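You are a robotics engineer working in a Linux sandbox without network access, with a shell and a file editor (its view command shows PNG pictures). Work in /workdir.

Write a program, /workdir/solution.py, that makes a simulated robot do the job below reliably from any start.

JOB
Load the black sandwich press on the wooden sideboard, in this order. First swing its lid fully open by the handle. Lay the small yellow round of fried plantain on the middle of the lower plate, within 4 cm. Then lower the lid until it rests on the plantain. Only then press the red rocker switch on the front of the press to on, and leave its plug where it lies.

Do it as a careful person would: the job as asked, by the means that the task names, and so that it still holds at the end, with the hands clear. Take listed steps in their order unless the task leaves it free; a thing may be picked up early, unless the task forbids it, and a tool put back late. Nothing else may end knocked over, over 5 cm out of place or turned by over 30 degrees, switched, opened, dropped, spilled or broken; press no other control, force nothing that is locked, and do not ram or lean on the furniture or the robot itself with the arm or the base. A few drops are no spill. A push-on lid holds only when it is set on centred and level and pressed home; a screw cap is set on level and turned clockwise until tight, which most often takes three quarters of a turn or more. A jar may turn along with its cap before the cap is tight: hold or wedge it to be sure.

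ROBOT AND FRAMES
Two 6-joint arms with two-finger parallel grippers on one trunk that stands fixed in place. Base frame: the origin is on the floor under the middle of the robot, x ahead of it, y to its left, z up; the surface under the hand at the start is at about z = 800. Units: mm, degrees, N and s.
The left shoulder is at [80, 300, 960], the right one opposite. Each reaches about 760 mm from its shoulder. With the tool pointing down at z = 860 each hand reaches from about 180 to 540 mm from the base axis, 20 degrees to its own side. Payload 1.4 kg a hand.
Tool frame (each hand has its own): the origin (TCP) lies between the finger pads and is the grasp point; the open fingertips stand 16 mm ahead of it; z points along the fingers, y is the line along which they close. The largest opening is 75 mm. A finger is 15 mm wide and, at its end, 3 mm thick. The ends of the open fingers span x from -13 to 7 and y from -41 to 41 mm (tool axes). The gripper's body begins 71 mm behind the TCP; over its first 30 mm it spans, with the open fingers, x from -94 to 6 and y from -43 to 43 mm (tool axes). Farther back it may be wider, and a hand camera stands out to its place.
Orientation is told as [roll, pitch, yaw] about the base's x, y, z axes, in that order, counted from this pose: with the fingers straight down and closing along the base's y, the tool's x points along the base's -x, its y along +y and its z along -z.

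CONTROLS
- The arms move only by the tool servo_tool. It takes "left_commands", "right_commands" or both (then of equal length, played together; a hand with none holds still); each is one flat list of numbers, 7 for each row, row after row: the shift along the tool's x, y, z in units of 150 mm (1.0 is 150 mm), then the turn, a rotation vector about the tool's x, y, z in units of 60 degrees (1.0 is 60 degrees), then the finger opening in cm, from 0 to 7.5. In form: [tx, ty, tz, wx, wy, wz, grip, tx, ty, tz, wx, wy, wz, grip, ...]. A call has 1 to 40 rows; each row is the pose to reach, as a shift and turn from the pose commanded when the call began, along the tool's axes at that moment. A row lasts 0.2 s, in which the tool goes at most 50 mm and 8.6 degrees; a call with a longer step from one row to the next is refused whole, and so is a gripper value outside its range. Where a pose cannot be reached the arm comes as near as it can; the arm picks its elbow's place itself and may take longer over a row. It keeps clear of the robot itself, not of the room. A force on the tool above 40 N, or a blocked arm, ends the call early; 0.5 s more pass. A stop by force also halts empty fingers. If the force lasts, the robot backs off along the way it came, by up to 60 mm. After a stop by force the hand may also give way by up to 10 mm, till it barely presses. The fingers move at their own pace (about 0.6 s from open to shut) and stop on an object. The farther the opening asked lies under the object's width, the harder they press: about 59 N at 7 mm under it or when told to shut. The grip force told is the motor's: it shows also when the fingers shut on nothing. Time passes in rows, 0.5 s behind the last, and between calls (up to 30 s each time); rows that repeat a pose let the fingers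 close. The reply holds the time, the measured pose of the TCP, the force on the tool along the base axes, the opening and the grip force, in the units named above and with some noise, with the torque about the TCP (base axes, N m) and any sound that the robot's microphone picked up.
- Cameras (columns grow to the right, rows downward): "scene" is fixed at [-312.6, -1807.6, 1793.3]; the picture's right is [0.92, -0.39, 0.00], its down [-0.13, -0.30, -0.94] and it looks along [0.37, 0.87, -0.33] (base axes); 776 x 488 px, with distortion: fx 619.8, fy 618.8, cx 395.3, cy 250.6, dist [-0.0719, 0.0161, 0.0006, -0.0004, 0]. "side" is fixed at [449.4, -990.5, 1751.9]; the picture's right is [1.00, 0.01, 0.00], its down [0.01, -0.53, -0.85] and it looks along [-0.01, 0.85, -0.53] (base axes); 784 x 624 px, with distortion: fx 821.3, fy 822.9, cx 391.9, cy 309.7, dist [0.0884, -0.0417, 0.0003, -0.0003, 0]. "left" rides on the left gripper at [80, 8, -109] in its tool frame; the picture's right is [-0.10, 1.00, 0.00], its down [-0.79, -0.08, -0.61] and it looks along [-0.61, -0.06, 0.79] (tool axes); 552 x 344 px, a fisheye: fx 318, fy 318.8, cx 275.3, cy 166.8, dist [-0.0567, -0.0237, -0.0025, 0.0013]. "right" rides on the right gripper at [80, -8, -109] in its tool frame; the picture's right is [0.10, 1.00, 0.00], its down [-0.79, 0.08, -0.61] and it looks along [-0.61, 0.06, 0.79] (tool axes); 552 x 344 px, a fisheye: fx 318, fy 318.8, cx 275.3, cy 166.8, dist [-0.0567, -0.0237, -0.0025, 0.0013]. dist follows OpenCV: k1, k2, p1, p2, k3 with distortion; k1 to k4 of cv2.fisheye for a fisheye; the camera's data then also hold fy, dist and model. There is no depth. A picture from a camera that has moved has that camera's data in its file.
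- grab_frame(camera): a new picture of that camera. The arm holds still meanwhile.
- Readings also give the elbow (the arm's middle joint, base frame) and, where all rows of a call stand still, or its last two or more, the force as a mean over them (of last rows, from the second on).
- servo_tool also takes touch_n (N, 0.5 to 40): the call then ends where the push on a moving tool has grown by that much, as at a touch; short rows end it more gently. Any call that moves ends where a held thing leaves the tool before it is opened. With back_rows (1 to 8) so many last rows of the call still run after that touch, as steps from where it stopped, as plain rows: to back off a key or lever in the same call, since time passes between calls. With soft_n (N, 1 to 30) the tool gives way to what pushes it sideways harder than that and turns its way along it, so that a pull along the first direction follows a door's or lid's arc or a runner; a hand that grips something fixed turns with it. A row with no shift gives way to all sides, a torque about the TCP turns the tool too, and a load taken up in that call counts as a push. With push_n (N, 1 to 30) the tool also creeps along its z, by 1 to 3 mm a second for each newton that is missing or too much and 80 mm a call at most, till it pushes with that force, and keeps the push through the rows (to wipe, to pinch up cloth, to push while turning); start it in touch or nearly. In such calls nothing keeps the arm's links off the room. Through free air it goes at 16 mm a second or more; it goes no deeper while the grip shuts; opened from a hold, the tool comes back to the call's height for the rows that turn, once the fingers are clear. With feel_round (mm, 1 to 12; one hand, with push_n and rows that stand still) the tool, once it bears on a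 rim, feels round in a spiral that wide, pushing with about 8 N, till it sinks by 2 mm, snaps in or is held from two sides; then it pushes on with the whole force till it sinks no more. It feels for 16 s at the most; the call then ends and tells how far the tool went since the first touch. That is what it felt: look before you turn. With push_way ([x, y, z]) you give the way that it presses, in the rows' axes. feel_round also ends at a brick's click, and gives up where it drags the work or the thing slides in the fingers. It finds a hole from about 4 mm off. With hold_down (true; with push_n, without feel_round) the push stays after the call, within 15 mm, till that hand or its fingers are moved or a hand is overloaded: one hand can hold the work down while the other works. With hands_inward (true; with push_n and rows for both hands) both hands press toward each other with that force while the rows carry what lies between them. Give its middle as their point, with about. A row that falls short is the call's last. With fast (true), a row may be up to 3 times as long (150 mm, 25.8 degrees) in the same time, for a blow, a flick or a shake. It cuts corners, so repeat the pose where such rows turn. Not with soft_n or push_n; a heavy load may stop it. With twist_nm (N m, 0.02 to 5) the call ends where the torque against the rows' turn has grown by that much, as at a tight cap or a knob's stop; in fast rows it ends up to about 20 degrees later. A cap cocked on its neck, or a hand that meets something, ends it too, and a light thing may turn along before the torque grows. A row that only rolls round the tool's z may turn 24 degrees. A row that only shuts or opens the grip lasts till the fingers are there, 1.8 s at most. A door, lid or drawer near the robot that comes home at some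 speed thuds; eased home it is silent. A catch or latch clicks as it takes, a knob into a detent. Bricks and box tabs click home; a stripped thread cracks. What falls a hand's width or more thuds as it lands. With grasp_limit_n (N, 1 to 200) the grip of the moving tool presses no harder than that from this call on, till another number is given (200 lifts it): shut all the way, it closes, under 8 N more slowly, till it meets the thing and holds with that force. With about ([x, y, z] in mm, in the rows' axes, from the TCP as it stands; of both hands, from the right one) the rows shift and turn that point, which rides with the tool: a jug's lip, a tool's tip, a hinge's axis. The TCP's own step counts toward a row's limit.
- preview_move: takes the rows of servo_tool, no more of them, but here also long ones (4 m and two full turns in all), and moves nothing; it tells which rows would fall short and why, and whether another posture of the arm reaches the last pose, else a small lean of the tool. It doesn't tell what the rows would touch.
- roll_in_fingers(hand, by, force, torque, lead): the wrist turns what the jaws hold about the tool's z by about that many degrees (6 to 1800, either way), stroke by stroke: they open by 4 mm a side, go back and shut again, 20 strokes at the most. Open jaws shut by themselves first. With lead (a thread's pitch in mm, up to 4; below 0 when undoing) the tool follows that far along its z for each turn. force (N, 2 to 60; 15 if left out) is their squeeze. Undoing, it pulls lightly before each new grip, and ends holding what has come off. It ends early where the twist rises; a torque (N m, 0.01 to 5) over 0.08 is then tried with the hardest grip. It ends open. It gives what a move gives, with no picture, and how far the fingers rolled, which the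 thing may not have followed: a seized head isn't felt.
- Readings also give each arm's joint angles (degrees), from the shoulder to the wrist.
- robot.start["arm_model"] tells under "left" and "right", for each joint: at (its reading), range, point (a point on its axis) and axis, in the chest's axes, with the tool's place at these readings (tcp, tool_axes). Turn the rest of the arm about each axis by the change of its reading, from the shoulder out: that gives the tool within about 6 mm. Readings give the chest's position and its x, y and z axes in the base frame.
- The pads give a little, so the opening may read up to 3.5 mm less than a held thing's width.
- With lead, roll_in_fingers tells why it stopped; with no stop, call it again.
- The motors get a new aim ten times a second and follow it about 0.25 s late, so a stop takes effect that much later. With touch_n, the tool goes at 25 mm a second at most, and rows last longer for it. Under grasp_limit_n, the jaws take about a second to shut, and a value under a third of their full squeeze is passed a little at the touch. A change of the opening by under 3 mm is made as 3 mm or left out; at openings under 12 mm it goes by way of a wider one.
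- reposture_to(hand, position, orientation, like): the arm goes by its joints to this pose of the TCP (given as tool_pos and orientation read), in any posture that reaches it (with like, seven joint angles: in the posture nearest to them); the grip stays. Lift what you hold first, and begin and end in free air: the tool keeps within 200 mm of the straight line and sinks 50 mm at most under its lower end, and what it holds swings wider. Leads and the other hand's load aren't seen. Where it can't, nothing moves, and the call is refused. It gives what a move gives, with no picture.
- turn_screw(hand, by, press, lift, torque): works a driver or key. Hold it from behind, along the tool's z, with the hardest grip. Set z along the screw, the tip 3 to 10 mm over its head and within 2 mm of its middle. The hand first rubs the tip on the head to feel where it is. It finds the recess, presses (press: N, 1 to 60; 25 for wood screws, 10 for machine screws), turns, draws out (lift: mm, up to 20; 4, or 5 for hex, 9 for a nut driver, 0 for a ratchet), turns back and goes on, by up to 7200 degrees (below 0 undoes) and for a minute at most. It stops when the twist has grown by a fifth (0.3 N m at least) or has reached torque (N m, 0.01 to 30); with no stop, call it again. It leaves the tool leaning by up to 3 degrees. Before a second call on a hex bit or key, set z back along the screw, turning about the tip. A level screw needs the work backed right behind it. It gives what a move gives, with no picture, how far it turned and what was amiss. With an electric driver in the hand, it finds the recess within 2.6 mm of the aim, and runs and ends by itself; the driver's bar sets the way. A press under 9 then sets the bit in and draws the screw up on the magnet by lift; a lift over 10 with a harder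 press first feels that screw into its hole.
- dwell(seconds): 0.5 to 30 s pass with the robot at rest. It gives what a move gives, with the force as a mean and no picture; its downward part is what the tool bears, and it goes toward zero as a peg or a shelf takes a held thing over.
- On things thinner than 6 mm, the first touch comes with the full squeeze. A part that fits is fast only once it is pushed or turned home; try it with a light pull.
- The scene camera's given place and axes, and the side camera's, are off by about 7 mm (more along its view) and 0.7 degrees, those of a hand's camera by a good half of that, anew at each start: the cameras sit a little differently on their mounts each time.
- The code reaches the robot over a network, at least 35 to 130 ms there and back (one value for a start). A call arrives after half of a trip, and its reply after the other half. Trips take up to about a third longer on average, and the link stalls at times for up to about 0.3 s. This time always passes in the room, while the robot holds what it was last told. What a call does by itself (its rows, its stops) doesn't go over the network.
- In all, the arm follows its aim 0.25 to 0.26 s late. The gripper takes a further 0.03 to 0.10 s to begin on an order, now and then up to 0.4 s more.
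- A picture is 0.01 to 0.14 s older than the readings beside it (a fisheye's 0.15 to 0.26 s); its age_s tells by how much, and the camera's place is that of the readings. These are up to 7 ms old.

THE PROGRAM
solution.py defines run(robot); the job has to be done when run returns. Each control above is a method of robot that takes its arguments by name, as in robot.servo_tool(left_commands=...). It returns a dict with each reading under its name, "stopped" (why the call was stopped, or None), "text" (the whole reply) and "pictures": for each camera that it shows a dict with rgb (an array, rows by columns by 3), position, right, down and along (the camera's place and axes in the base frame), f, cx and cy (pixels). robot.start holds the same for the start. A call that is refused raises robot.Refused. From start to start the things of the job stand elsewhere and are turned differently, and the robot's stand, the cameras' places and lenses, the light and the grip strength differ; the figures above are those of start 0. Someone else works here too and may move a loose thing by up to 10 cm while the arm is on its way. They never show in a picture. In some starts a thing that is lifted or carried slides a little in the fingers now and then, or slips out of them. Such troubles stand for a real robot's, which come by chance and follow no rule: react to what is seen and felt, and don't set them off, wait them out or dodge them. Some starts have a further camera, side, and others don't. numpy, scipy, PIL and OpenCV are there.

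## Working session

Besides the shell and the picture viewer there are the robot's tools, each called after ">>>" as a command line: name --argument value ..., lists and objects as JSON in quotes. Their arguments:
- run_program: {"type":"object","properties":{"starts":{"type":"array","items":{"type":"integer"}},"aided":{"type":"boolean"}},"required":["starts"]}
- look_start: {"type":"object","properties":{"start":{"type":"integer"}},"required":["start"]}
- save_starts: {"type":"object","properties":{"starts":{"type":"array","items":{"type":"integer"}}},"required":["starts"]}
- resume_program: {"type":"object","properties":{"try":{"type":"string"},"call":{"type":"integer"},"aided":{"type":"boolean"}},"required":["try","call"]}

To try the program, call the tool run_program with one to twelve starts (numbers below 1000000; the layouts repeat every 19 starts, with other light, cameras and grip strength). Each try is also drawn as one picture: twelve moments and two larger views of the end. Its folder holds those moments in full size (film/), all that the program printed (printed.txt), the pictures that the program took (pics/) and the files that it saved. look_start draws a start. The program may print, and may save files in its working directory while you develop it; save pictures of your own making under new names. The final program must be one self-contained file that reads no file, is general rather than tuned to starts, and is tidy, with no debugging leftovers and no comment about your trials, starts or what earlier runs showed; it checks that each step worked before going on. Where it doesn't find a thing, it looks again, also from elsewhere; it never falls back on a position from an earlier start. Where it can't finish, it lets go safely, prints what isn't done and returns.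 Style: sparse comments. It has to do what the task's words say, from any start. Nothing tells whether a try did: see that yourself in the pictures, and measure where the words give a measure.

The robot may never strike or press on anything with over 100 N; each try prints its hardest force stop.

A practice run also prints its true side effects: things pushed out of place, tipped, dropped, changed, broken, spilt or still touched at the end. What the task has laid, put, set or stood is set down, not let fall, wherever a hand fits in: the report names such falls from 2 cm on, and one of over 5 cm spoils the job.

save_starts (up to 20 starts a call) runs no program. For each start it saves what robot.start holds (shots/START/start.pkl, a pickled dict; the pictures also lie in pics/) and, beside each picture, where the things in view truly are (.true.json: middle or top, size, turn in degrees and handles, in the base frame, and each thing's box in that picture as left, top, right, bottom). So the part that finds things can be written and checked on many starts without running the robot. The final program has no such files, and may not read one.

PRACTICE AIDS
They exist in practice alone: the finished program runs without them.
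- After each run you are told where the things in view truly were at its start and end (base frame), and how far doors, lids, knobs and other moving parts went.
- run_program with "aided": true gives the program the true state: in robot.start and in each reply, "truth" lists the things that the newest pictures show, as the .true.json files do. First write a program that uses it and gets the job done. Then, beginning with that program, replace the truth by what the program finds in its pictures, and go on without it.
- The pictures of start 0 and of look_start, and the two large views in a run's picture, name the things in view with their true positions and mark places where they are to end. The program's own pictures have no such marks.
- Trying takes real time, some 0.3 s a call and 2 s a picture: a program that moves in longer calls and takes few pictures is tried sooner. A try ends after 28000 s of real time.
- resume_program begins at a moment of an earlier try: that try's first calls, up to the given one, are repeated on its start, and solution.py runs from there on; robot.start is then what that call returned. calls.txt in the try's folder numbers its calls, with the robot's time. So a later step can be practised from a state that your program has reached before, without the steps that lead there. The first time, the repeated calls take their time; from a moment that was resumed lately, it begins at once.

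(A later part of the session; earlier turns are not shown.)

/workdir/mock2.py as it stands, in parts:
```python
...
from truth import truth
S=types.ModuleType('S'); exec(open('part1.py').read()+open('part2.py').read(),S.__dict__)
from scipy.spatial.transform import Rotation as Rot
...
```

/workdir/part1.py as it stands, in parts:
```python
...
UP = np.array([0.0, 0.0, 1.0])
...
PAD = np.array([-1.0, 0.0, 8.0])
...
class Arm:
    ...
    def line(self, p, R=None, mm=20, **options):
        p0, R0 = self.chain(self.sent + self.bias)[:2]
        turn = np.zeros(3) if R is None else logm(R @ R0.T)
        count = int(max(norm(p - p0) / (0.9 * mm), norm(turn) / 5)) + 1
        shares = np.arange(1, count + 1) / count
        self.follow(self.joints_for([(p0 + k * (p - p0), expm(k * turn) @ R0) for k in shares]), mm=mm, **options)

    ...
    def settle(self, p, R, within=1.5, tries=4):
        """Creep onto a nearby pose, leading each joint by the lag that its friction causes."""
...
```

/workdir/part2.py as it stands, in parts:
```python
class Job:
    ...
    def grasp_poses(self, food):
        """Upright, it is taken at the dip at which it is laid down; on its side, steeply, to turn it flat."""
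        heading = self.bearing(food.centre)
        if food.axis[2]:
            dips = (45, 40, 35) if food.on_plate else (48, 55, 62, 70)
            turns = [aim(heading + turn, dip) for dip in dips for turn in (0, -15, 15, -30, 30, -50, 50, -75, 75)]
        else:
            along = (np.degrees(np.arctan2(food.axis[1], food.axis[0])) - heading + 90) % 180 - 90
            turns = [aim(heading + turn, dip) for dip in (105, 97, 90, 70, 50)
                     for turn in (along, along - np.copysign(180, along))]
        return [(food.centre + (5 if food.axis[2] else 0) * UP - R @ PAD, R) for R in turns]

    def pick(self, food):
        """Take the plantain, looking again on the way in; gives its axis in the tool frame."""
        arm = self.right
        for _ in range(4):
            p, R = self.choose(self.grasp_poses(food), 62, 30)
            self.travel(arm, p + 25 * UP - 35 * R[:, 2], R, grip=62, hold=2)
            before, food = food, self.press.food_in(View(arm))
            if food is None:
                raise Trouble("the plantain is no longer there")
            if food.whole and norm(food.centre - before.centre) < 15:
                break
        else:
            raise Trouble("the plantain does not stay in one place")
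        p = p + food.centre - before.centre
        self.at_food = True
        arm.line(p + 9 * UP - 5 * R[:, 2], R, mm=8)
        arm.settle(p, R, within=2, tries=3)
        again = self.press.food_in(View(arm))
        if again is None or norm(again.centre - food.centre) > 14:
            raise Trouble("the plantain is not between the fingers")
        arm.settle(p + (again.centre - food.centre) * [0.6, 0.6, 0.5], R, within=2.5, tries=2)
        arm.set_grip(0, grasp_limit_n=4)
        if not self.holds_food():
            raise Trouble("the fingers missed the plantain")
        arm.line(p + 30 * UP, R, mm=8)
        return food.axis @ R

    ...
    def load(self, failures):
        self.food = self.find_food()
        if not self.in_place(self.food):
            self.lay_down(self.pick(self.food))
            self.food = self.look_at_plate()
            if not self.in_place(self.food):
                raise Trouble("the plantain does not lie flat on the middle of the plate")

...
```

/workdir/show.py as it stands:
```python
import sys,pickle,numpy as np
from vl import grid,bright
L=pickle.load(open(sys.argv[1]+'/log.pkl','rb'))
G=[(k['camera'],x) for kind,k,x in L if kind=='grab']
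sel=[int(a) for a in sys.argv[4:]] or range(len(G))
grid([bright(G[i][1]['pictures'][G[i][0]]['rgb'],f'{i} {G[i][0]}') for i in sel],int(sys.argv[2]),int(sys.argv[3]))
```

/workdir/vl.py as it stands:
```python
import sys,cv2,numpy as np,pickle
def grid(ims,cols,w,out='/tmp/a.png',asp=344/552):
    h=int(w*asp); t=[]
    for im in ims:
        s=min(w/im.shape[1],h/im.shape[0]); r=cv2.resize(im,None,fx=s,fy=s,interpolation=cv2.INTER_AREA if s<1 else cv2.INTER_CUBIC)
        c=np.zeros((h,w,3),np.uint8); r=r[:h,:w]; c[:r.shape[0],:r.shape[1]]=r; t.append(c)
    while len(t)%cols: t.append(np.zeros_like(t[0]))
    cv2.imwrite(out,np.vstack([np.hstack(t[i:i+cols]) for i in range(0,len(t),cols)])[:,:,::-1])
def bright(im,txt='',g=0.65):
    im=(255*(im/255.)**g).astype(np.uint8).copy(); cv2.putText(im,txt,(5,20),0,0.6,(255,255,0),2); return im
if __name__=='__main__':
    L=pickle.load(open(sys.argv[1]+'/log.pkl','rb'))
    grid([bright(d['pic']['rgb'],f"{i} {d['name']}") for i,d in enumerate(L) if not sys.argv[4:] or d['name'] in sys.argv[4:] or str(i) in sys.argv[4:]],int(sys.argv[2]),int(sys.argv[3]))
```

View /tmp/a.png

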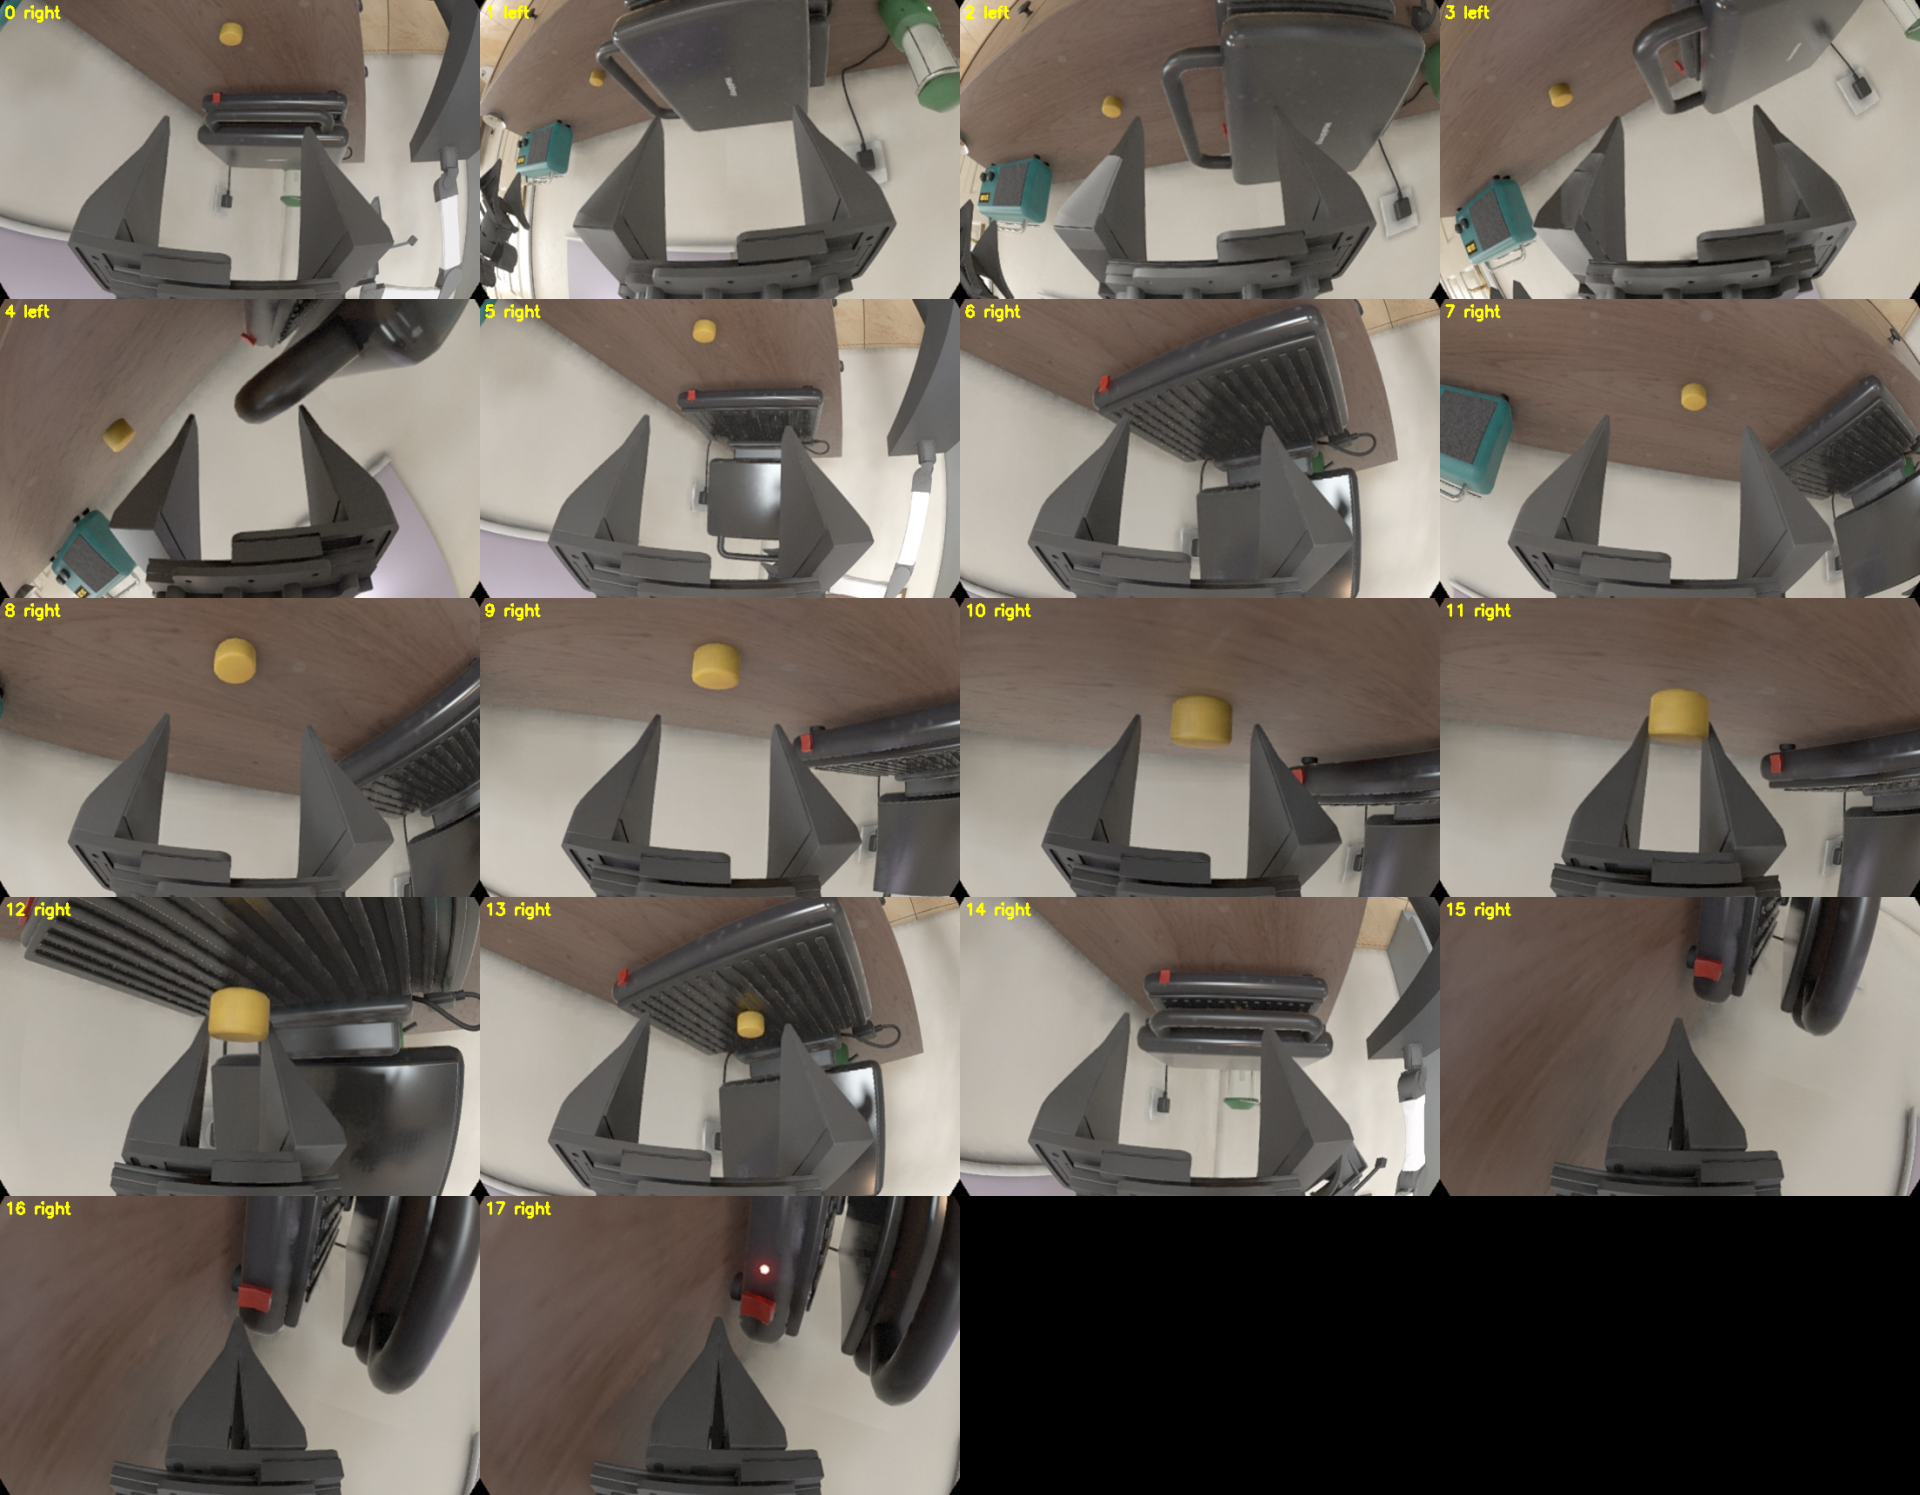

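View /workdir/runs/010_start8/film.png

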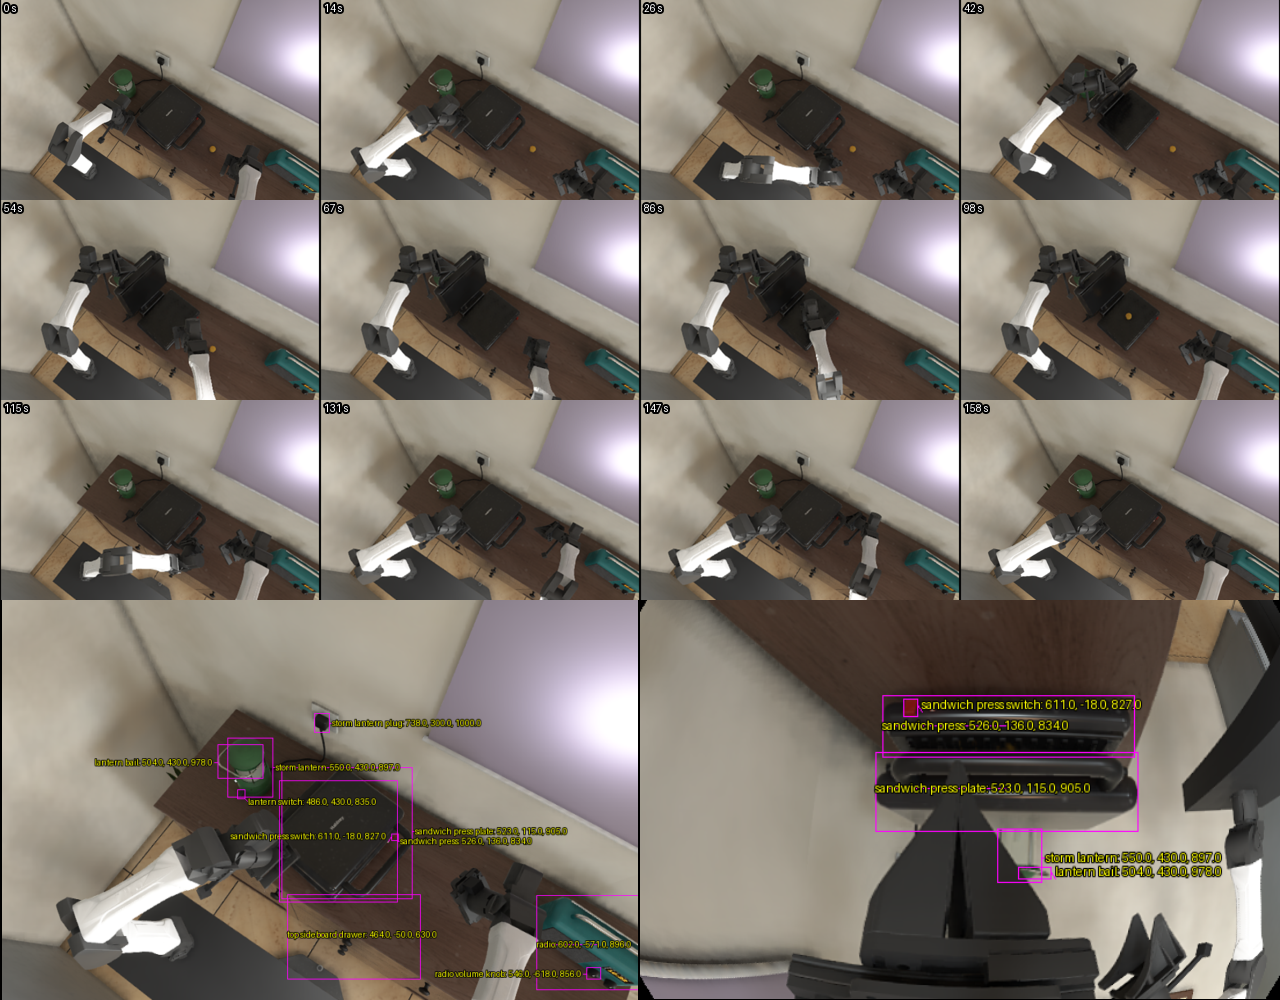

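```bash
cd /workdir && python3 - <<'E'
s=open('part2.py').read()
s=s.replace("(food.centre + (5 if food.axis[2] else 0) * UP - R @ PAD, R)","(food.centre + (2.5 if food.axis[2] else 0) * UP - R @ PAD, R)")
s=s.replace("""        arm.line(p + 9 * UP - 5 * R[:, 2], R, mm=8)
        arm.settle(p, R, within=2, tries=3)
""","""        arm.line(p + 10 * UP - 5 * R[:, 2], R, mm=8)
""")
s=s.replace("arm.settle(p + (again.centre - food.centre) * [0.6, 0.6, 0.5], R, within=2.5, tries=2)","arm.settle(p + 0.8 * (again.centre - food.centre), R)")
s=s.replace("""        arm.line(p + 10 * UP - 5 * R[:, 2], R, mm=8)
""","""        arm.line(p + 10 * UP - 5 * R[:, 2], R, mm=8, hold=2)
""")
open('part2.py','w').write(s)
E
cat part1.py part2.py debug.py > solution.py
```

```text
(no output)
```

>>> run_program --starts '[7,15,18,3]' --aided true

```text
start 7: the program ran to its end; ended at 231 s after 116 calls; force stops 1, the hardest at 40 N; side effects: none; picture: runs/011_start7/film.png
truly, at the start (base frame, mm): sandwich press plate middle [572.0, 113.0, 893.0], turned to -0.0 degrees (shut 0.0, open 100.0); fried plantain round middle [481.0, -203.0, 811.0], turned -162.0 degrees; sandwich press switch middle [661.0, -19.0, 828.0], turned to -7.0 degrees (shut -7.0, open 7.0); sandwich press plug middle [479.0, 320.0, 821.0], turned -90.0 degrees; sandwich press cord middle [503.0, 294.0, 837.0]; lantern switch middle [536.0, 430.0, 835.0], turned to -0.0 degrees (shut 0.0, open 44.0); lantern bail middle [554.0, 430.0, 978.0], turned to 0.1 degrees (shut -80.0, open 80.0); storm lantern middle [600.0, 430.0, 897.0], turned -90.0 degrees; sandwich press middle [576.0, 135.0, 834.0], turned -10.0 degrees; coin middle [444.0, -654.0, 811.0], turned 129.0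 degrees; radio middle [652.0, -571.0, 896.0], turned -95.0 degrees; top sideboard drawer middle [514.0, -50.0, 630.0], slid to 0.0 (shut 0.0, open 308.0); radio volume knob middle [596.0, -618.0, 856.0], turned to 0.0 degrees (shut 0.0, open 270.0); trinket dish middle [460.0, -670.0, 812.0], turned 90.0 degrees; door key middle [460.0, -670.0, 812.0], turned 120.0 degrees; coin middle [482.0, -670.0, 809.0], turned 170.0 degrees
truly, at the end (base frame, mm): sandwich press plate middle [573.0, 115.0, 905.0], turned to 5.0 degrees (shut 0.0, open 100.0); fried plantain round middle [572.0, 117.0, 869.0], turned -135.0 degrees; second sandwich press plate top [573.0, 119.0, 858.0], turned -10.0 degrees; sandwich press switch middle [661.0, -18.0, 828.0], turned to -7.0 degrees (shut -7.0, open 7.0); sandwich press middle [576.0, 136.0, 834.0], turned -10.0 degrees; sandwich press cord middle [503.0, 294.0, 837.0]; sandwich press plug middle [479.0, 320.0, 821.0], turned -90.0 degrees; lantern bail middle [554.0, 430.0, 978.0], turned to 0.1 degrees (shut -80.0, open 80.0); lantern switch middle [536.0, 430.0, 835.0], turned to -0.0 degrees (shut 0.0, open 44.0); storm lantern middle [600.0, 430.0, 897.0], turned -90.0 degrees; storm lantern plug middle [788.0, 300.0, 1000.0], turned -90.0 degrees; radio middle [652.0, -571.0, 896.0], turned -95.0 degrees
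truly, parts that move: sandwich press plate turns from 0 (shut) to 100 (open) degrees: -0 at the start, -0 to 100 on the way, 5 at the end; sandwich press switch turns from -7 (shut) to 7 (open) degrees: -7 at the start, -7 to -6.3 on the way, -7 at the end; lantern switch turns from 0 (shut) to 44 (open) degrees: -0 at the start, -0 to -0 on the way, -0 at the end; lantern bail turns from -80 (shut) to 80 (open) degrees: 0.1 at the start, 0.1 to 0.1 on the way, 0.1 at the end; top sideboard drawer slides from 0 (shut) to 308 (open) mm: 0 at the start, 0 to 0 on the way, 0 at the end; radio volume knob turns from 0 (shut) to 270 (open) degrees: 0 at the start, 0 to 0 on the way, 0 at the end; radio tuning knob turns from 0 (shut) to 270 (open) degrees: 0 at the start, 0 to 0 on the way, 0 at the end; middle sideboard drawer slides from 0 (shut) to 308 (open) mm: 0 at the start, 0 to 0 on the way, 0 at the end
2.9 miss [-0.3  0.6  0.1] F[-12.   -2.8   2.5]
 settle r t213.8 miss [ 0.2 -1.  -1.4] F[-1.5 -2.1  0.7]
   NOTE 215.1 stops so far: 1, the hardest at 40 N | stopped in row 2 (right hand): the force on the tool passed its limit at 40 N (the readings are from after the stop); the commanded pose is now the measured one
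   NOTE 217.7 stops so far: 1, the hardest at 40 N
Trying again to switch the press on: the right hand was stopped: stopped in row 2 (right hand): the force on the tool passed its limit at 40 N (the readings are from after the stop); the commanded pose is now the measured one.
   NOTE 222.1 stops so far: 1, the hardest at 40 N
 choose [652.1 -34.  826. ] head 64 dip 25 gap 14
   NOTE 226.6 stops so far: 1, the hardest at 40 N
   NOTE 228.8 stops so far: 1, the hardest at 40 N
 fit#24 r FAILED true 5.0 [597.0, 251.0]
 fit#24 r FAILED true 5.0 [597.0, 251.0]
   NOTE 230.9 stops so far: 1, the hardest at 40 N
Stopped: the switch cannot be seen. Not done: switch the press on.

start 15: the program ran to its end; ended at 235 s after 126 calls; force stops 0; side effects: none; picture: runs/011_start15/film.png
truly, at the start (base frame, mm): sandwich press plate middle [572.0, 163.0, 893.0], turned to -0.0 degrees (shut 0.0, open 100.0); fried plantain round middle [535.0, -167.0, 811.0], turned 1.0 degrees; sandwich press switch middle [661.0, 31.0, 828.0], turned to -7.0 degrees (shut -7.0, open 7.0); sandwich press plug middle [479.0, 370.0, 821.0], turned -90.0 degrees; sandwich press cord middle [503.0, 344.0, 837.0]; lantern switch middle [536.0, 480.0, 835.0], turned to -0.0 degrees (shut 0.0, open 44.0); sandwich press middle [576.0, 185.0, 834.0], turned -10.0 degrees; coin middle [444.0, -604.0, 811.0], turned 129.0 degrees; lantern bail middle [554.0, 480.0, 978.0], turned to 0.1 degrees (shut -80.0, open 80.0); trinket dish middle [460.0, -620.0, 812.0], turned 90.0 degrees; door key middle [460.0, -620.0, 812.0], turned 120.0 degrees; radio volume knob middle [596.0, -568.0, 856.0], turned to 0.0 degrees (shut 0.0, open 270.0); radio middle [652.0, -521.0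, 896.0], turned -95.0 degrees; coin middle [482.0, -620.0, 809.0], turned 170.0 degrees; storm lantern middle [600.0, 480.0, 897.0], turned -90.0 degrees; coin middle [448.0, -640.0, 809.0], turned 90.0 degrees
truly, at the end (base frame, mm): sandwich press plate middle [569.0, 165.0, 906.0], turned to 5.2 degrees (shut 0.0, open 100.0); fried plantain round middle [570.0, 169.0, 869.0], turned 29.0 degrees; second sandwich press plate top [570.0, 168.0, 858.0], turned -11.0 degrees; sandwich press switch middle [655.0, 29.0, 828.0], turned to -7.0 degrees (shut -7.0, open 7.0); sandwich press middle [573.0, 185.0, 834.0], turned -11.0 degrees; top sideboard drawer middle [514.0, 0.0, 630.0], slid to 0.0 (shut 0.0, open 308.0); sandwich press cord middle [503.0, 344.0, 837.0]; sandwich press plug middle [479.0, 370.0, 821.0], turned -90.0 degrees; lantern bail middle [554.0, 480.0, 978.0], turned to 0.1 degrees (shut -80.0, open 80.0); lantern switch middle [536.0, 480.0, 835.0], turned to -0.0 degrees (shut 0.0, open 44.0); storm lantern middle [600.0, 480.0, 897.0], turned -90.0 degrees; storm lantern plug middle [788.0, 350.0, 1000.0], turned -90.0 degrees; storm lantern cord middle [742.0, 385.0, 845.0]
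truly, parts that move: sandwich press plate turns from 0 (shut) to 100 (open) degrees: -0 at the start, -0 to 100 on the way, 5.2 at the end; sandwich press switch turns from -7 (shut) to 7 (open) degrees: -7 at the start, -7 to -5.9 on the way, -7 at the end; lantern switch turns from 0 (shut) to 44 (open) degrees: -0 at the start, -0 to -0 on the way, -0 at the end; lantern bail turns from -80 (shut) to 80 (open) degrees: 0.1 at the start, 0.1 to 0.1 on the way, 0.1 at the end; radio volume knob turns from 0 (shut) to 270 (open) degrees: 0 at the start, 0 to 0 on the way, 0 at the end; radio tuning knob turns from 0 (shut) to 270 (open) degrees: 0 at the start, 0 to 0 on the way, 0 at the end; top sideboard drawer slides from 0 (shut) to 308 (open) mm: 0 at the start, 0 to 0 on the way, 0 at the end; middle sideboard drawer slides from 0 (shut) to 308 (open) mm: 0 at the start, 0 to 0 on the way, 0 at the end
] true 5.3 [596.0, 301.0]
 settle r t186.4 miss [-0.9 -0.7 -6.7] F[ 0.7  0.8 -1.8]
 settle r t188.6 miss [ 0.1  0.3 -0. ] F[ 1.5 -0.5  1.3]
 settle r t189.6 miss [ 0.7 -3.2 -1.1] F[-7.5 -2.9  1.8]
 settle r t190.6 miss [ 2.9 -6.4 -0.9] F[-7.3 -4.6  1.7]
 lamp#20 False
Trying again to switch the press on: the switch did not go over.
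 choose [655.8  25.8 825.6] head 65 dip 22 gap 11
 fit#21 r 0.86/64 lid 5.7 [590.2 310.7 870.3  -8.6] b[ 0.6  0.3 -0.8  0.5  0.4 -1.2] true 5.3 [596.0, 302.0]
 fit#22 r 0.78/70 lid 5.9 [589.9 310.6 870.3  -8.5] b[ 0.6  0.4 -0.8  0.4  0.4 -1.3] true 5.3 [596.0, 302.0]
 settle r t214.8 miss [ 0.1 -0.2  0.1] F[-7.4 -2.1  2. ]
 settle r t215.9 miss [-0.2 -0.1 -0.4] F[-8.2 -3.2  2. ]
 settle r t217.1 miss [-1.6 -0.6 -6.6] F[ 9.4  2.9 -1.7]
 settle r t218.1 miss [-3.5 -1.  -8. ] F[-4.6 -1.5  0.6]
Trying again to switch the press on: the right hand was stopped: it fell short.
Stopped: the right hand cannot reach [ 539. -167.  995.]. Not done: switch the press on.

start 18: the program ran to its end; ended at 153 s after 75 calls; force stops 0; side effects: none; picture: runs/011_start18/film.png
truly, at the start (base frame, mm): sandwich press plate middle [472.0, 63.0, 893.0], turned to -0.0 degrees (shut 0.0, open 100.0); fried plantain round middle [374.0, -207.0, 811.0], turned 55.0 degrees; sandwich press switch middle [561.0, -69.0, 828.0], turned to -7.0 degrees (shut -7.0, open 7.0); sandwich press plug middle [379.0, 270.0, 821.0], turned -90.0 degrees; sandwich press cord middle [403.0, 244.0, 837.0]; lantern switch middle [436.0, 380.0, 835.0], turned to -0.0 degrees (shut 0.0, open 44.0); lantern bail middle [454.0, 380.0, 978.0], turned to 0.1 degrees (shut -80.0, open 80.0); storm lantern middle [500.0, 380.0, 897.0], turned -90.0 degrees; sandwich press middle [476.0, 85.0, 834.0], turned -10.0 degrees; top sideboard drawer middle [414.0, -100.0, 630.0], slid to 0.0 (shut 0.0, open 308.0); storm lantern cord middle [642.0, 285.0, 845.0]; radio middle [552.0, -621.0, 896.0], turned -95.0 degrees; radio volume knob middle [496.0, -668.0, 856.0], turned to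 0.0 degrees (shut 0.0, open 270.0); storm lantern plug middle [688.0, 250.0, 1000.0], turned -90.0 degrees; radio tuning knob middle [492.0, -715.0, 856.0], turned to 0.0 degrees (shut 0.0, open 270.0); trinket dish middle [360.0, -720.0, 812.0], turned 90.0 degrees
truly, at the end (base frame, mm): sandwich press plate middle [473.0, 65.0, 905.0], turned to 5.0 degrees (shut 0.0, open 100.0); fried plantain round middle [472.0, 68.0, 869.0], turned 79.0 degrees; sandwich press switch middle [561.0, -68.0, 827.0], turned to 7.0 degrees (shut -7.0, open 7.0); sandwich press cord middle [403.0, 244.0, 837.0]; sandwich press plug middle [379.0, 270.0, 821.0], turned -90.0 degrees; sandwich press middle [476.0, 86.0, 834.0], turned -10.0 degrees; lantern bail middle [454.0, 380.0, 978.0], turned to 0.1 degrees (shut -80.0, open 80.0); radio middle [552.0, -621.0, 896.0], turned -95.0 degrees; lantern switch middle [436.0, 380.0, 835.0], turned to -0.0 degrees (shut 0.0, open 44.0); storm lantern middle [500.0, 380.0, 897.0], turned -90.0 degrees; top sideboard drawer middle [414.0, -100.0, 630.0], slid to 0.0 (shut 0.0, open 308.0); radio volume knob middle [496.0, -668.0, 856.0], turned to 0.0 degrees (shut 0.0, open 270.0); storm lantern plug middle [688.0, 250.0, 1000.0], turned -90.0 degrees
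truly, parts that move: sandwich press plate turns from 0 (shut) to 100 (open) degrees: -0 at the start, -0 to 100 on the way, 5 at the end; sandwich press switch turns from -7 (shut) to 7 (open) degrees: -7 at the start, -7 to 7 on the way, 7 at the end; lantern switch turns from 0 (shut) to 44 (open) degrees: -0 at the start, -0 to -0 on the way, -0 at the end; lantern bail turns from -80 (shut) to 80 (open) degrees: 0.1 at the start, 0.1 to 0.1 on the way, 0.1 at the end; top sideboard drawer slides from 0 (shut) to 308 (open) mm: 0 at the start, 0 to 0 on the way, 0 at the end; radio volume knob turns from 0 (shut) to 270 (open) degrees: 0 at the start, 0 to 0 on the way, 0 at the end; radio tuning knob turns from 0 (shut) to 270 (open) degrees: 0 at the start, 0 to 0 on the way, 0 at the end; middle sideboard drawer slides from 0 (shut) to 308 (open) mm: 0 at the start, 0 to 0 on the way, 0 at the end
2.  191.4 870.7 -11.4] b[-2.6  0.7 -0.8  1.7 -1.7 -1.1] true 100.0 [497.0, 201.0]
 food#13 [480.7  54.6 871.8] up1 pl1 wh1 0.35 true [472.0, 68.0, 869.0] 0
 swing 100>12 hand 11.3 op 21.8 miss [ 5.3 -3.3 -3.2] F[ 3.   1.4 -3.2]
 swing 12>4 hand 6.3 op 21.8 miss [ 5.5 -1.4 12. ] F[-0.6  5.5  1.6]
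 fit#14 r 0.88/81 lid 5.1 [510.9 190.  870.6 -11.7] b[-2.7  0.5 -0.7  1.3 -1.5 -0.6] true 5.0 [497.0, 201.0]
 choose [564.3 -98.  826.7] head 73 dip 25 gap 15
 fit#15 r 0.69/60 lid 5.1 [511.  189.8 870.6 -11.8] b[-2.7  0.3 -0.6  1.5 -1.4 -0.6] true 5.0 [497.0, 201.0]
 fit#16 r 0.68/68 lid 5.1 [511.2 190.  870.5 -11.9] b[-2.6  0.4 -0.5  1.5 -1.3 -0.6] true 5.0 [497.0, 201.0]
 settle r t138.5 miss [1.1 0.1 0.7] F[-0.9 -0.7  0.9]
 settle r t139.8 miss [-0.8  0.5 -0.3] F[-3.8 -1.1  1.5]
 settle r t140.8 miss [-0.5 -0.8 -1. ] F[-4.7 -0.7  1.7]
 settle r t141.8 miss [ 1.  -3.8 -1.4] F[-6.1 -2.5  1.8]
   NOTE 143.1 heard: click
 lamp#17 True
The press is loaded, shut on the plantain and switched on.

start 3: the program ran to its end; ended at 159 s after 78 calls; force stops 0; side effects: none; picture: runs/011_start3/film.png
truly, at the start (base frame, mm): sandwich press plate middle [522.0, 163.0, 893.0], turned to -0.0 degrees (shut 0.0, open 100.0); fried plantain round middle [497.0, -135.0, 811.0], turned 87.0 degrees; sandwich press switch middle [611.0, 31.0, 828.0], turned to -7.0 degrees (shut -7.0, open 7.0); sandwich press plug middle [429.0, 370.0, 821.0], turned -90.0 degrees; sandwich press cord middle [453.0, 344.0, 837.0]; sandwich press middle [526.0, 185.0, 834.0], turned -10.0 degrees; lantern switch middle [486.0, 480.0, 835.0], turned to -0.0 degrees (shut 0.0, open 44.0); lantern bail middle [504.0, 480.0, 978.0], turned to 0.1 degrees (shut -80.0, open 80.0); radio middle [602.0, -521.0, 896.0], turned -95.0 degrees; radio volume knob middle [546.0, -568.0, 856.0], turned to 0.0 degrees (shut 0.0, open 270.0); storm lantern middle [550.0, 480.0, 897.0], turned -90.0 degrees; coin middle [394.0, -604.0, 811.0], turned 129.0 degrees; trinket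 dish middle [410.0, -620.0, 812.0], turned 90.0 degrees; door key middle [410.0, -620.0, 812.0], turned 120.0 degrees; coin middle [432.0, -620.0, 809.0], turned 170.0 degrees; radio tuning knob middle [542.0, -615.0, 856.0], turned to 0.0 degrees (shut 0.0, open 270.0)
truly, at the end (base frame, mm): sandwich press plate middle [523.0, 165.0, 906.0], turned to 5.2 degrees (shut 0.0, open 100.0); fried plantain round middle [520.0, 172.0, 869.0], turned 111.0 degrees; sandwich press switch middle [611.0, 32.0, 827.0], turned to 7.0 degrees (shut -7.0, open 7.0); sandwich press plug middle [429.0, 370.0, 821.0], turned -90.0 degrees; sandwich press middle [526.0, 186.0, 834.0], turned -10.0 degrees; lantern bail middle [504.0, 480.0, 978.0], turned to 0.1 degrees (shut -80.0, open 80.0); radio middle [602.0, -521.0, 896.0], turned -95.0 degrees; storm lantern middle [550.0, 480.0, 897.0], turned -90.0 degrees; top sideboard drawer middle [464.0, 0.0, 630.0], slid to 0.0 (shut 0.0, open 308.0); radio volume knob middle [546.0, -568.0, 856.0], turned to 0.0 degrees (shut 0.0, open 270.0); storm lantern plug middle [738.0, 350.0, 1000.0], turned -90.0 degrees
truly, parts that move: sandwich press plate turns from 0 (shut) to 100 (open) degrees: -0 at the start, -0 to 100 on the way, 5.2 at the end; sandwich press switch turns from -7 (shut) to 7 (open) degrees: -7 at the start, -7 to 7 on the way, 7 at the end; lantern switch turns from 0 (shut) to 44 (open) degrees: -0 at the start, -0 to -0 on the way, -0 at the end; lantern bail turns from -80 (shut) to 80 (open) degrees: 0.1 at the start, 0.1 to 0.1 on the way, 0.1 at the end; radio volume knob turns from 0 (shut) to 270 (open) degrees: 0 at the start, 0 to 0 on the way, 0 at the end; radio tuning knob turns from 0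 (shut) to 270 (open) degrees: 0 at the start, 0 to 0 on the way, 0 at the end; top sideboard drawer slides from 0 (shut) to 308 (open) mm: 0 at the start, 0 to 0 on the way, 0 at the end; middle sideboard drawer slides from 0 (shut) to 308 (open) mm: 0 at the start, 0 to 0 on the way, 0 at the end
297.5 870.1 -10.6] b[-1.7  1.6 -2.1  2.  -0.9 -0.4] true 100.0 [547.0, 301.0]
 food#13 [529.9 163.5 871.2] up1 pl1 wh1 0.38 true [521.0, 173.0, 869.0] 0
 swing 100>12 hand 11.5 op 21.8 miss [ 1.4 -3.7 -2. ] F[ 2.3 -1.9 -0.7]
 swing 12>4 hand 6.4 op 21.8 miss [ 2.  -1.5 12.7] F[-2.8  4.   3.9]
 fit#14 r 0.79/78 lid 5.5 [560.1 296.1 870.2 -10.9] b[-1.7  1.5 -2.   1.6 -0.7 -0.1] true 5.3 [547.0, 301.0]
 choose [617.6   8.9 826.2] head 74 dip 25 gap 15
 fit#15 r 0.67/59 lid 5.3 [560.5 295.8 870.  -11. ] b[-1.7  1.2 -1.8  1.8 -0.6  0. ] true 5.3 [547.0, 301.0]
 fit#16 r 0.77/77 lid 5.4 [560.7 295.8 870.  -11.2] b[-1.7  1.2 -1.8  1.8 -0.6  0. ] true 5.3 [547.0, 301.0]
 settle r t140.9 miss [ 1.  -0.4  0.6] F[-9.7 -2.   1.1]
 settle r t144.4 miss [-1.1  0.  -2.3] F[-5.9 -1.8  0.1]
 settle r t145.6 miss [-0.3 -2.1  0.1] F[-2.8 -2.1  1.8]
 settle r t146.6 miss [ 0.9 -5.5 -2.8] F[-5.9 -3.9  2.2]
   NOTE 149.1 heard: click
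 lamp#17 True
The press is loaded, shut on the plantain and switched on.
```

```bash
cd /workdir && for n in 7 15; do grep -v '^$' runs/011_start$n/printed.txt | cut -c1-170 | sed -n '/swing 12>4/,$p' | grep -v 'NOTE.*stops so far: 1, the hardest at 40 N$'; echo; done; cat > steps.py <<'E'
import sys,pickle,numpy as np
np.set_printoptions(precision=1,suppress=True,linewidth=220)
L=pickle.load(open(sys.argv[1]+'/log.pkl','rb')); t0,t1=float(sys.argv[2]),float(sys.argv[3])
for kind,k,x in L:
    if kind=='servo' and t0<=x['t']<=t1:
        h='left' if 'left_commands' in k else 'right'; c=np.array(k[h+'_commands']).reshape(-1,7)
        print(x['t'],h[0],len(c),c[-1,:3]*150,c[-1,3:6]*60,'| p',np.array(x[h+'_tool_pos']),'q',np.array(x[h+'_joint angles'])[[0,1,3,4,5,6]],'F',np.array(x[h+'_contact_force']),x[h+'_opening'],x.get('heard') or '',(x['stopped'] or '')[:20])
E
python3 steps.py runs/011_start7 205 219; python3 steps.py runs/011_start15 212 240
```

```text
 swing 12>4 hand 6.4 op 21.8 miss [ 4.6  1.5 12. ] F[-3.3  5.7  2.4]
 fit#14 r 0.84/81 lid 5.2 [593.2 250.  870.3 -10.2] b[-0.2  0.9 -0.8  3.6  0.9 -1.1] true 5.1 [597.0, 251.0]
 choose [652.8 -36.7 825.7] head 70 dip 22 gap 11
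 fit#15 r 0.68/54 lid 5.5 [592.3 250.2 870.7 -10.3] b[-0.3  0.9 -1.   3.6  1.  -1.2] true 5.1 [597.0, 251.0]
 fit#16 r 0.76/74 lid 5.7 [591.8 250.1 870.8 -10.1] b[-0.3  0.9 -1.   3.6  1.  -1.3] true 5.1 [597.0, 251.0]
 settle r t136.9 miss [-0.1 -0.3 -0.2] F[-9.1 -1.2  1.4]
 settle r t140.6 miss [-0.4  0.  -1.3] F[ 4.3  0.6 -1.9]
 settle r t142.0 miss [ 1.8 -2.5  2.4] F[-11.7  -3.    2.5]
 settle r t143.0 miss [ 2.6 -5.1 -3.2] F[-11.4  -4.3   2. ]
 lamp#17 False
Trying again to switch the press on: the switch did not go over.
 choose [650.4 -35.7 825.4] head 64 dip 25 gap 14
 fit#18 r FAILED true 5.0 [597.0, 251.0]
 fit#18 r FAILED true 5.0 [597.0, 251.0]
Trying again to switch the press on: the switch cannot be seen.
 choose [651.8 -36.4 827.6] head 70 dip 22 gap 13
 fit#19 r 0.69/55 lid 5.7 [591.3 251.  870.8 -10. ] b[-0.4  0.8 -1.   3.7  0.9 -1.3] true 5.0 [597.0, 251.0]
 fit#20 r 0.75/75 lid 5.8 [591.  250.8 870.9  -9.8] b[-0.2  0.8 -1.   3.6  0.9 -1.4] true 5.0 [597.0, 251.0]
 settle r t179.7 miss [ 0.3  0.4 -0.2] F[-6.6 -0.6  1. ]
 settle r t183.5 miss [ 0.6 -0.   1. ] F[ 8.8  2.  -2.6]
 settle r t184.8 miss [ 2.1 -2.7  2.7] F[-8.7 -3.2  2.3]
 settle r t186.0 miss [ 0.1 -3.9 -6.3] F[ 7.1 -0.4 -1.2]
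 lamp#21 False
Trying again to switch the press on: the switch did not go over.
 choose [652.6 -35.4 826.2] head 70 dip 22 gap 11
 fit#22 r 0.77/61 lid 5.8 [590.8 251.5 870.9  -9.7] b[-0.3  0.8 -1.   3.7  0.9 -1.3] true 5.0 [597.0, 251.0]
 fit#23 r 0.79/76 lid 5.9 [590.8 251.2 870.9  -9.6] b[-0.2  0.9 -1.1  3.6  0.9 -1.4] true 5.0 [597.0, 251.0]
 settle r t211.7 miss [ -5.2  -0.2 -20.6] F[13.6  1.1 -3.4]
 settle r t212.9 miss [-0.3  0.6  0.1] F[-12.   -2.8   2.5]
 settle r t213.8 miss [ 0.2 -1.  -1.4] F[-1.5 -2.1  0.7]
   NOTE 215.1 stops so far: 1, the hardest at 40 N | stopped in row 2 (right hand): the force on the tool passed its limit at 40 N (the readings are from after the stop);
Trying again to switch the press on: the right hand was stopped: stopped in row 2 (right hand): the force on the tool passed its limit at 40 N (the readings are from afte
 choose [652.1 -34.  826. ] head 64 dip 25 gap 14
 fit#24 r FAILED true 5.0 [597.0, 251.0]
 fit#24 r FAILED true 5.0 [597.0, 251.0]
Stopped: the switch cannot be seen. Not done: switch the press on.

 swing 12>4 hand 5.7 op 21.8 miss [-4.9  2.9  8.6] F[-5.7  3.4  4.5]
 fit#14 r 0.78/78 lid 5.4 [589.5 310.1 870.4  -8.8] b[ 0.6  0.4 -0.6  0.1  0.4 -1.2] true 5.3 [597.0, 301.0]
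 choose [654.9  25.5 825.7] head 65 dip 22 gap 11
Trying again to switch the press on: the right hand cannot reach [638. -83. 871.].
 choose [653.7  26.3 824.9] head 59 dip 25 gap 11
 fit#15 r 0.78/57 lid 5.5 [589.7 310.  870.4  -8.9] b[ 0.7  0.3 -0.7  0.4  0.3 -1.3] true 5.3 [597.0, 301.0]
 fit#16 r 0.62/55 lid 5.6 [589.7 309.9 870.4  -8.9] b[ 0.7  0.4 -0.8  0.3  0.4 -1.4] true 5.3 [597.0, 301.0]
 settle r t145.9 miss [ 0.3  0.1 -0.4] F[-7.9 -2.9  2.5]
 settle r t149.2 miss [-0.3 -0.9 -4. ] F[ 1.8  0.4 -1.4]
 settle r t150.6 miss [-0.2 -2.4 -3.4] F[-8.6 -2.9  1.2]
 settle r t151.6 miss [-0.2 -3.6 -4. ] F[-6.6 -3.9  0.9]
 lamp#17 False
Trying again to switch the press on: the switch did not go over.
 choose [654.4  25.1 827.2] head 65 dip 22 gap 13
 fit#18 r 0.74/55 lid 5.5 [590.1 310.4 870.3  -8.8] b[ 0.6  0.3 -0.7  0.4  0.3 -1.3] true 5.3 [596.0, 301.0]
 fit#19 r 0.65/59 lid 5.6 [590.1 310.4 870.3  -8.7] b[ 0.6  0.4 -0.8  0.3  0.4 -1.4] true 5.3 [596.0, 301.0]
 settle r t186.4 miss [-0.9 -0.7 -6.7] F[ 0.7  0.8 -1.8]
 settle r t188.6 miss [ 0.1  0.3 -0. ] F[ 1.5 -0.5  1.3]
 settle r t189.6 miss [ 0.7 -3.2 -1.1] F[-7.5 -2.9  1.8]
 settle r t190.6 miss [ 2.9 -6.4 -0.9] F[-7.3 -4.6  1.7]
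 lamp#20 False
Trying again to switch the press on: the switch did not go over.
 choose [655.8  25.8 825.6] head 65 dip 22 gap 11
 fit#21 r 0.86/64 lid 5.7 [590.2 310.7 870.3  -8.6] b[ 0.6  0.3 -0.8  0.5  0.4 -1.2] true 5.3 [596.0, 302.0]
 fit#22 r 0.78/70 lid 5.9 [589.9 310.6 870.3  -8.5] b[ 0.6  0.4 -0.8  0.4  0.4 -1.3] true 5.3 [596.0, 302.0]
 settle r t214.8 miss [ 0.1 -0.2  0.1] F[-7.4 -2.1  2. ]
 settle r t215.9 miss [-0.2 -0.1 -0.4] F[-8.2 -3.2  2. ]
 settle r t217.1 miss [-1.6 -0.6 -6.6] F[ 9.4  2.9 -1.7]
 settle r t218.1 miss [-3.5 -1.  -8. ] F[-4.6 -1.5  0.6]
Trying again to switch the press on: the right hand was stopped: it fell short.
Stopped: the right hand cannot reach [ 539. -167.  995.]. Not done: switch the press on.

208.0 r 8 [ 8.3  9.8 44.8] [-0.2  0.1 -0.1] | p [653.2 -57.1 846.6] q [ 8.  80.8 35.3 10.7 33.7 55.4] F [-10.2  -0.9   1.9] 0.0  
210.7 r 4 [ 2.7 -1.8 15.1] [0.4 0.1 1. ] | p [655.4 -43.2 842.2] q [ 9.3 84.2 29.3 12.7 34.9 57. ] F [-14.5  -2.1   3.4] 0.0  
211.7 r 2 [ 0.6 -3.4  0.7] [-0.  -0.   0.2] | p [649.3 -43.8 816.9] q [ 9.3 85.8 31.3 11.1 34.8 58.2] F [13.6  1.1 -3.4] 0.0  
212.9 r 3 [-0.3  6.4  5.2] [-0.1 -0.1 -1.1] | p [655.2 -36.  837.8] q [ 9.9 86.6 25.7 13.6 35.1 57.9] F [-12.   -2.8   2.5] 0.0  
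213.8 r 2 [0.2 0.1 3.9] [ 0.2 -0.2  0.8] | p [656.5 -33.6 836.4] q [10.2 87.5 24.1 14.3 35.7 58.4] F [-1.5 -2.1  0.7] 0.0  
215.1 r 2 [1.5 1.5 3.3] [-0.1  0.2 -0. ] | p [647.8 -32.2 813.1] q [10.4 88.8 25.7 14.4 35.5 58.7] F [10.7  1.6 -3.3] 0.0  stopped in row 2 (ri
217.7 r 10 [ -24.8   25.4 -122.6] [-1.2 -1.5 -3.2] | p [ 640.9 -138.1  883.5] q [ 0.1 69.9 46.4 19.  28.9 45.4] F [12.3  0.6 -2. ] 0.0  
214.8 r 4 [ 5.  -4.3 15.8] [0.8 0.2 1. ] | p [656.9   7.2 827.4] q [14.6 84.  33.4  4.9 44.4 67.2] F [-7.4 -2.1  2. ] 0.0  
215.9 r 3 [1.9 2.3 6.5] [-0.1 -0.  -0.1] | p [657.8  14.2 826.9] q [15.2 85.6 30.2  6.2 45.1 67.7] F [-8.2 -3.2  2. ] 0.0  
217.1 r 2 [ 2.3 -3.4  4.4] [0.3 0.4 0.4] | p [657.2  17.7 820.7] q [15.5 87.8 26.8  7.8 45.2 68. ] F [ 9.4  2.9 -1.7] 0.0  
218.1 r 2 [1.3 1.  2.5] [-0.1  0.2  0. ] | p [655.7  20.3 819.3] q [15.8 88.2 26.4  8.1 45.2 68.1] F [-4.6 -1.5  0.6] 0.0  
219.3 r 3 [5.8 1.9 3.8] [-0.2  0.7 -0.3] | p [655.9  21.4 819.5] q [15.9 88.8 25.1  8.7 45.2 68.4] F [ 2.6 -0.5  0.9] 0.0  
220.5 r 3 [5.8 1.9 3.8] [-0.2  0.7 -0.3] | p [655.5  23.5 818.1] q [16.  91.6 19.4 12.1 45.1 68.3] F [-5.1 -3.8  2.6] 0.0  
221.7 r 3 [5.8 1.9 3.8] [-0.2  0.7 -0.3] | p [652.6  28.  814.2] q [16.5 91.5 20.6 11.  45.2 68.4] F [-1.5 -4.   0.3] 0.0  
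222.9 r 3 [5.8 1.9 3.8] [-0.2  0.7 -0.3] | p [651.8  29.6 813.7] q [16.7 89.9 23.8  9.2 45.7 68.2] F [ 4.  -2.4 -2. ] 0.0  
224.1 r 3 [5.8 1.9 3.8] [-0.2  0.7 -0.3] | p [651.6  30.  813.6] q [16.8 89.1 25.4  8.2 45.9 68.2] F [ 3.6 -3.5 -0.1] 0.0  
225.2 r 3 [5.7 1.8 3.8] [-0.2  0.7 -0.3] | p [650.9  31.4 813. ] q [16.9 90.6 22.2 10.5 45.8 68.1] F [ 0.  -6.2  1. ] 0.0  
226.4 r 3 [5.7 1.8 3.8] [-0.2  0.7 -0.3] | p [650.3  32.2 813.1] q [17.  90.5 22.4 10.4 45.8 68.1] F [-3.  -8.5  1.7] 0.0  
227.7 r 3 [5.7 1.8 3.8] [-0.2  0.7 -0.3] | p [650.3  32.9 814. ] q [17.1 89.9 23.6  9.7 46.  68.1] F [12.5 -4.  -1.4] 0.0  
228.9 r 3 [5.7 1.8 3.9] [-0.2  0.7 -0.3] | p [650.1  33.7 813.6] q [17.1 91.1 21.1 11.3 45.9 68.1] F [ 6.9 -6.9 -1. ] 0.0  
230.1 r 3 [5.7 1.8 3.9] [-0.2  0.7 -0.3] | p [649.8  34.8 812.9] q [17.3 90.4 22.5 10.5 46.3 68. ] F [ 0.1 -9.9  1. ] 0.0  
231.3 r 3 [5.7 1.8 3.9] [-0.2  0.7 -0.3] | p [649.5  35.3 812.9] q [17.3 90.5 22.3 10.6 46.3 68.1] F [ -0.2 -12.8   2.8] 0.0  
232.4 r 3 [5.7 1.8 3.9] [-0.2  0.7 -0.3] | p [649.7  36.5 813.2] q [17.5 90.4 22.3 10.6 46.7 68.2] F [ 8.9 -9.2  0.2] 0.0  
235.4 r 11 [ -42.4    8.9 -131.4] [-1.8 -0.8 -0.6] | p [617.5 -32.7 864.8] q [10.6 70.3 53.8  3.1 32.8 60.4] F [-6.4 -0.8  0.7] 0.0  
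```

```bash
cd /workdir && python3 show.py runs/011_start7 3 552 15 16 17 18 19 20 21 22 23 && cp /tmp/a.png /tmp/b.png && python3 show.py runs/011_start15 3 552 15 16 17 19 20 22
```

```text
(no output)
```

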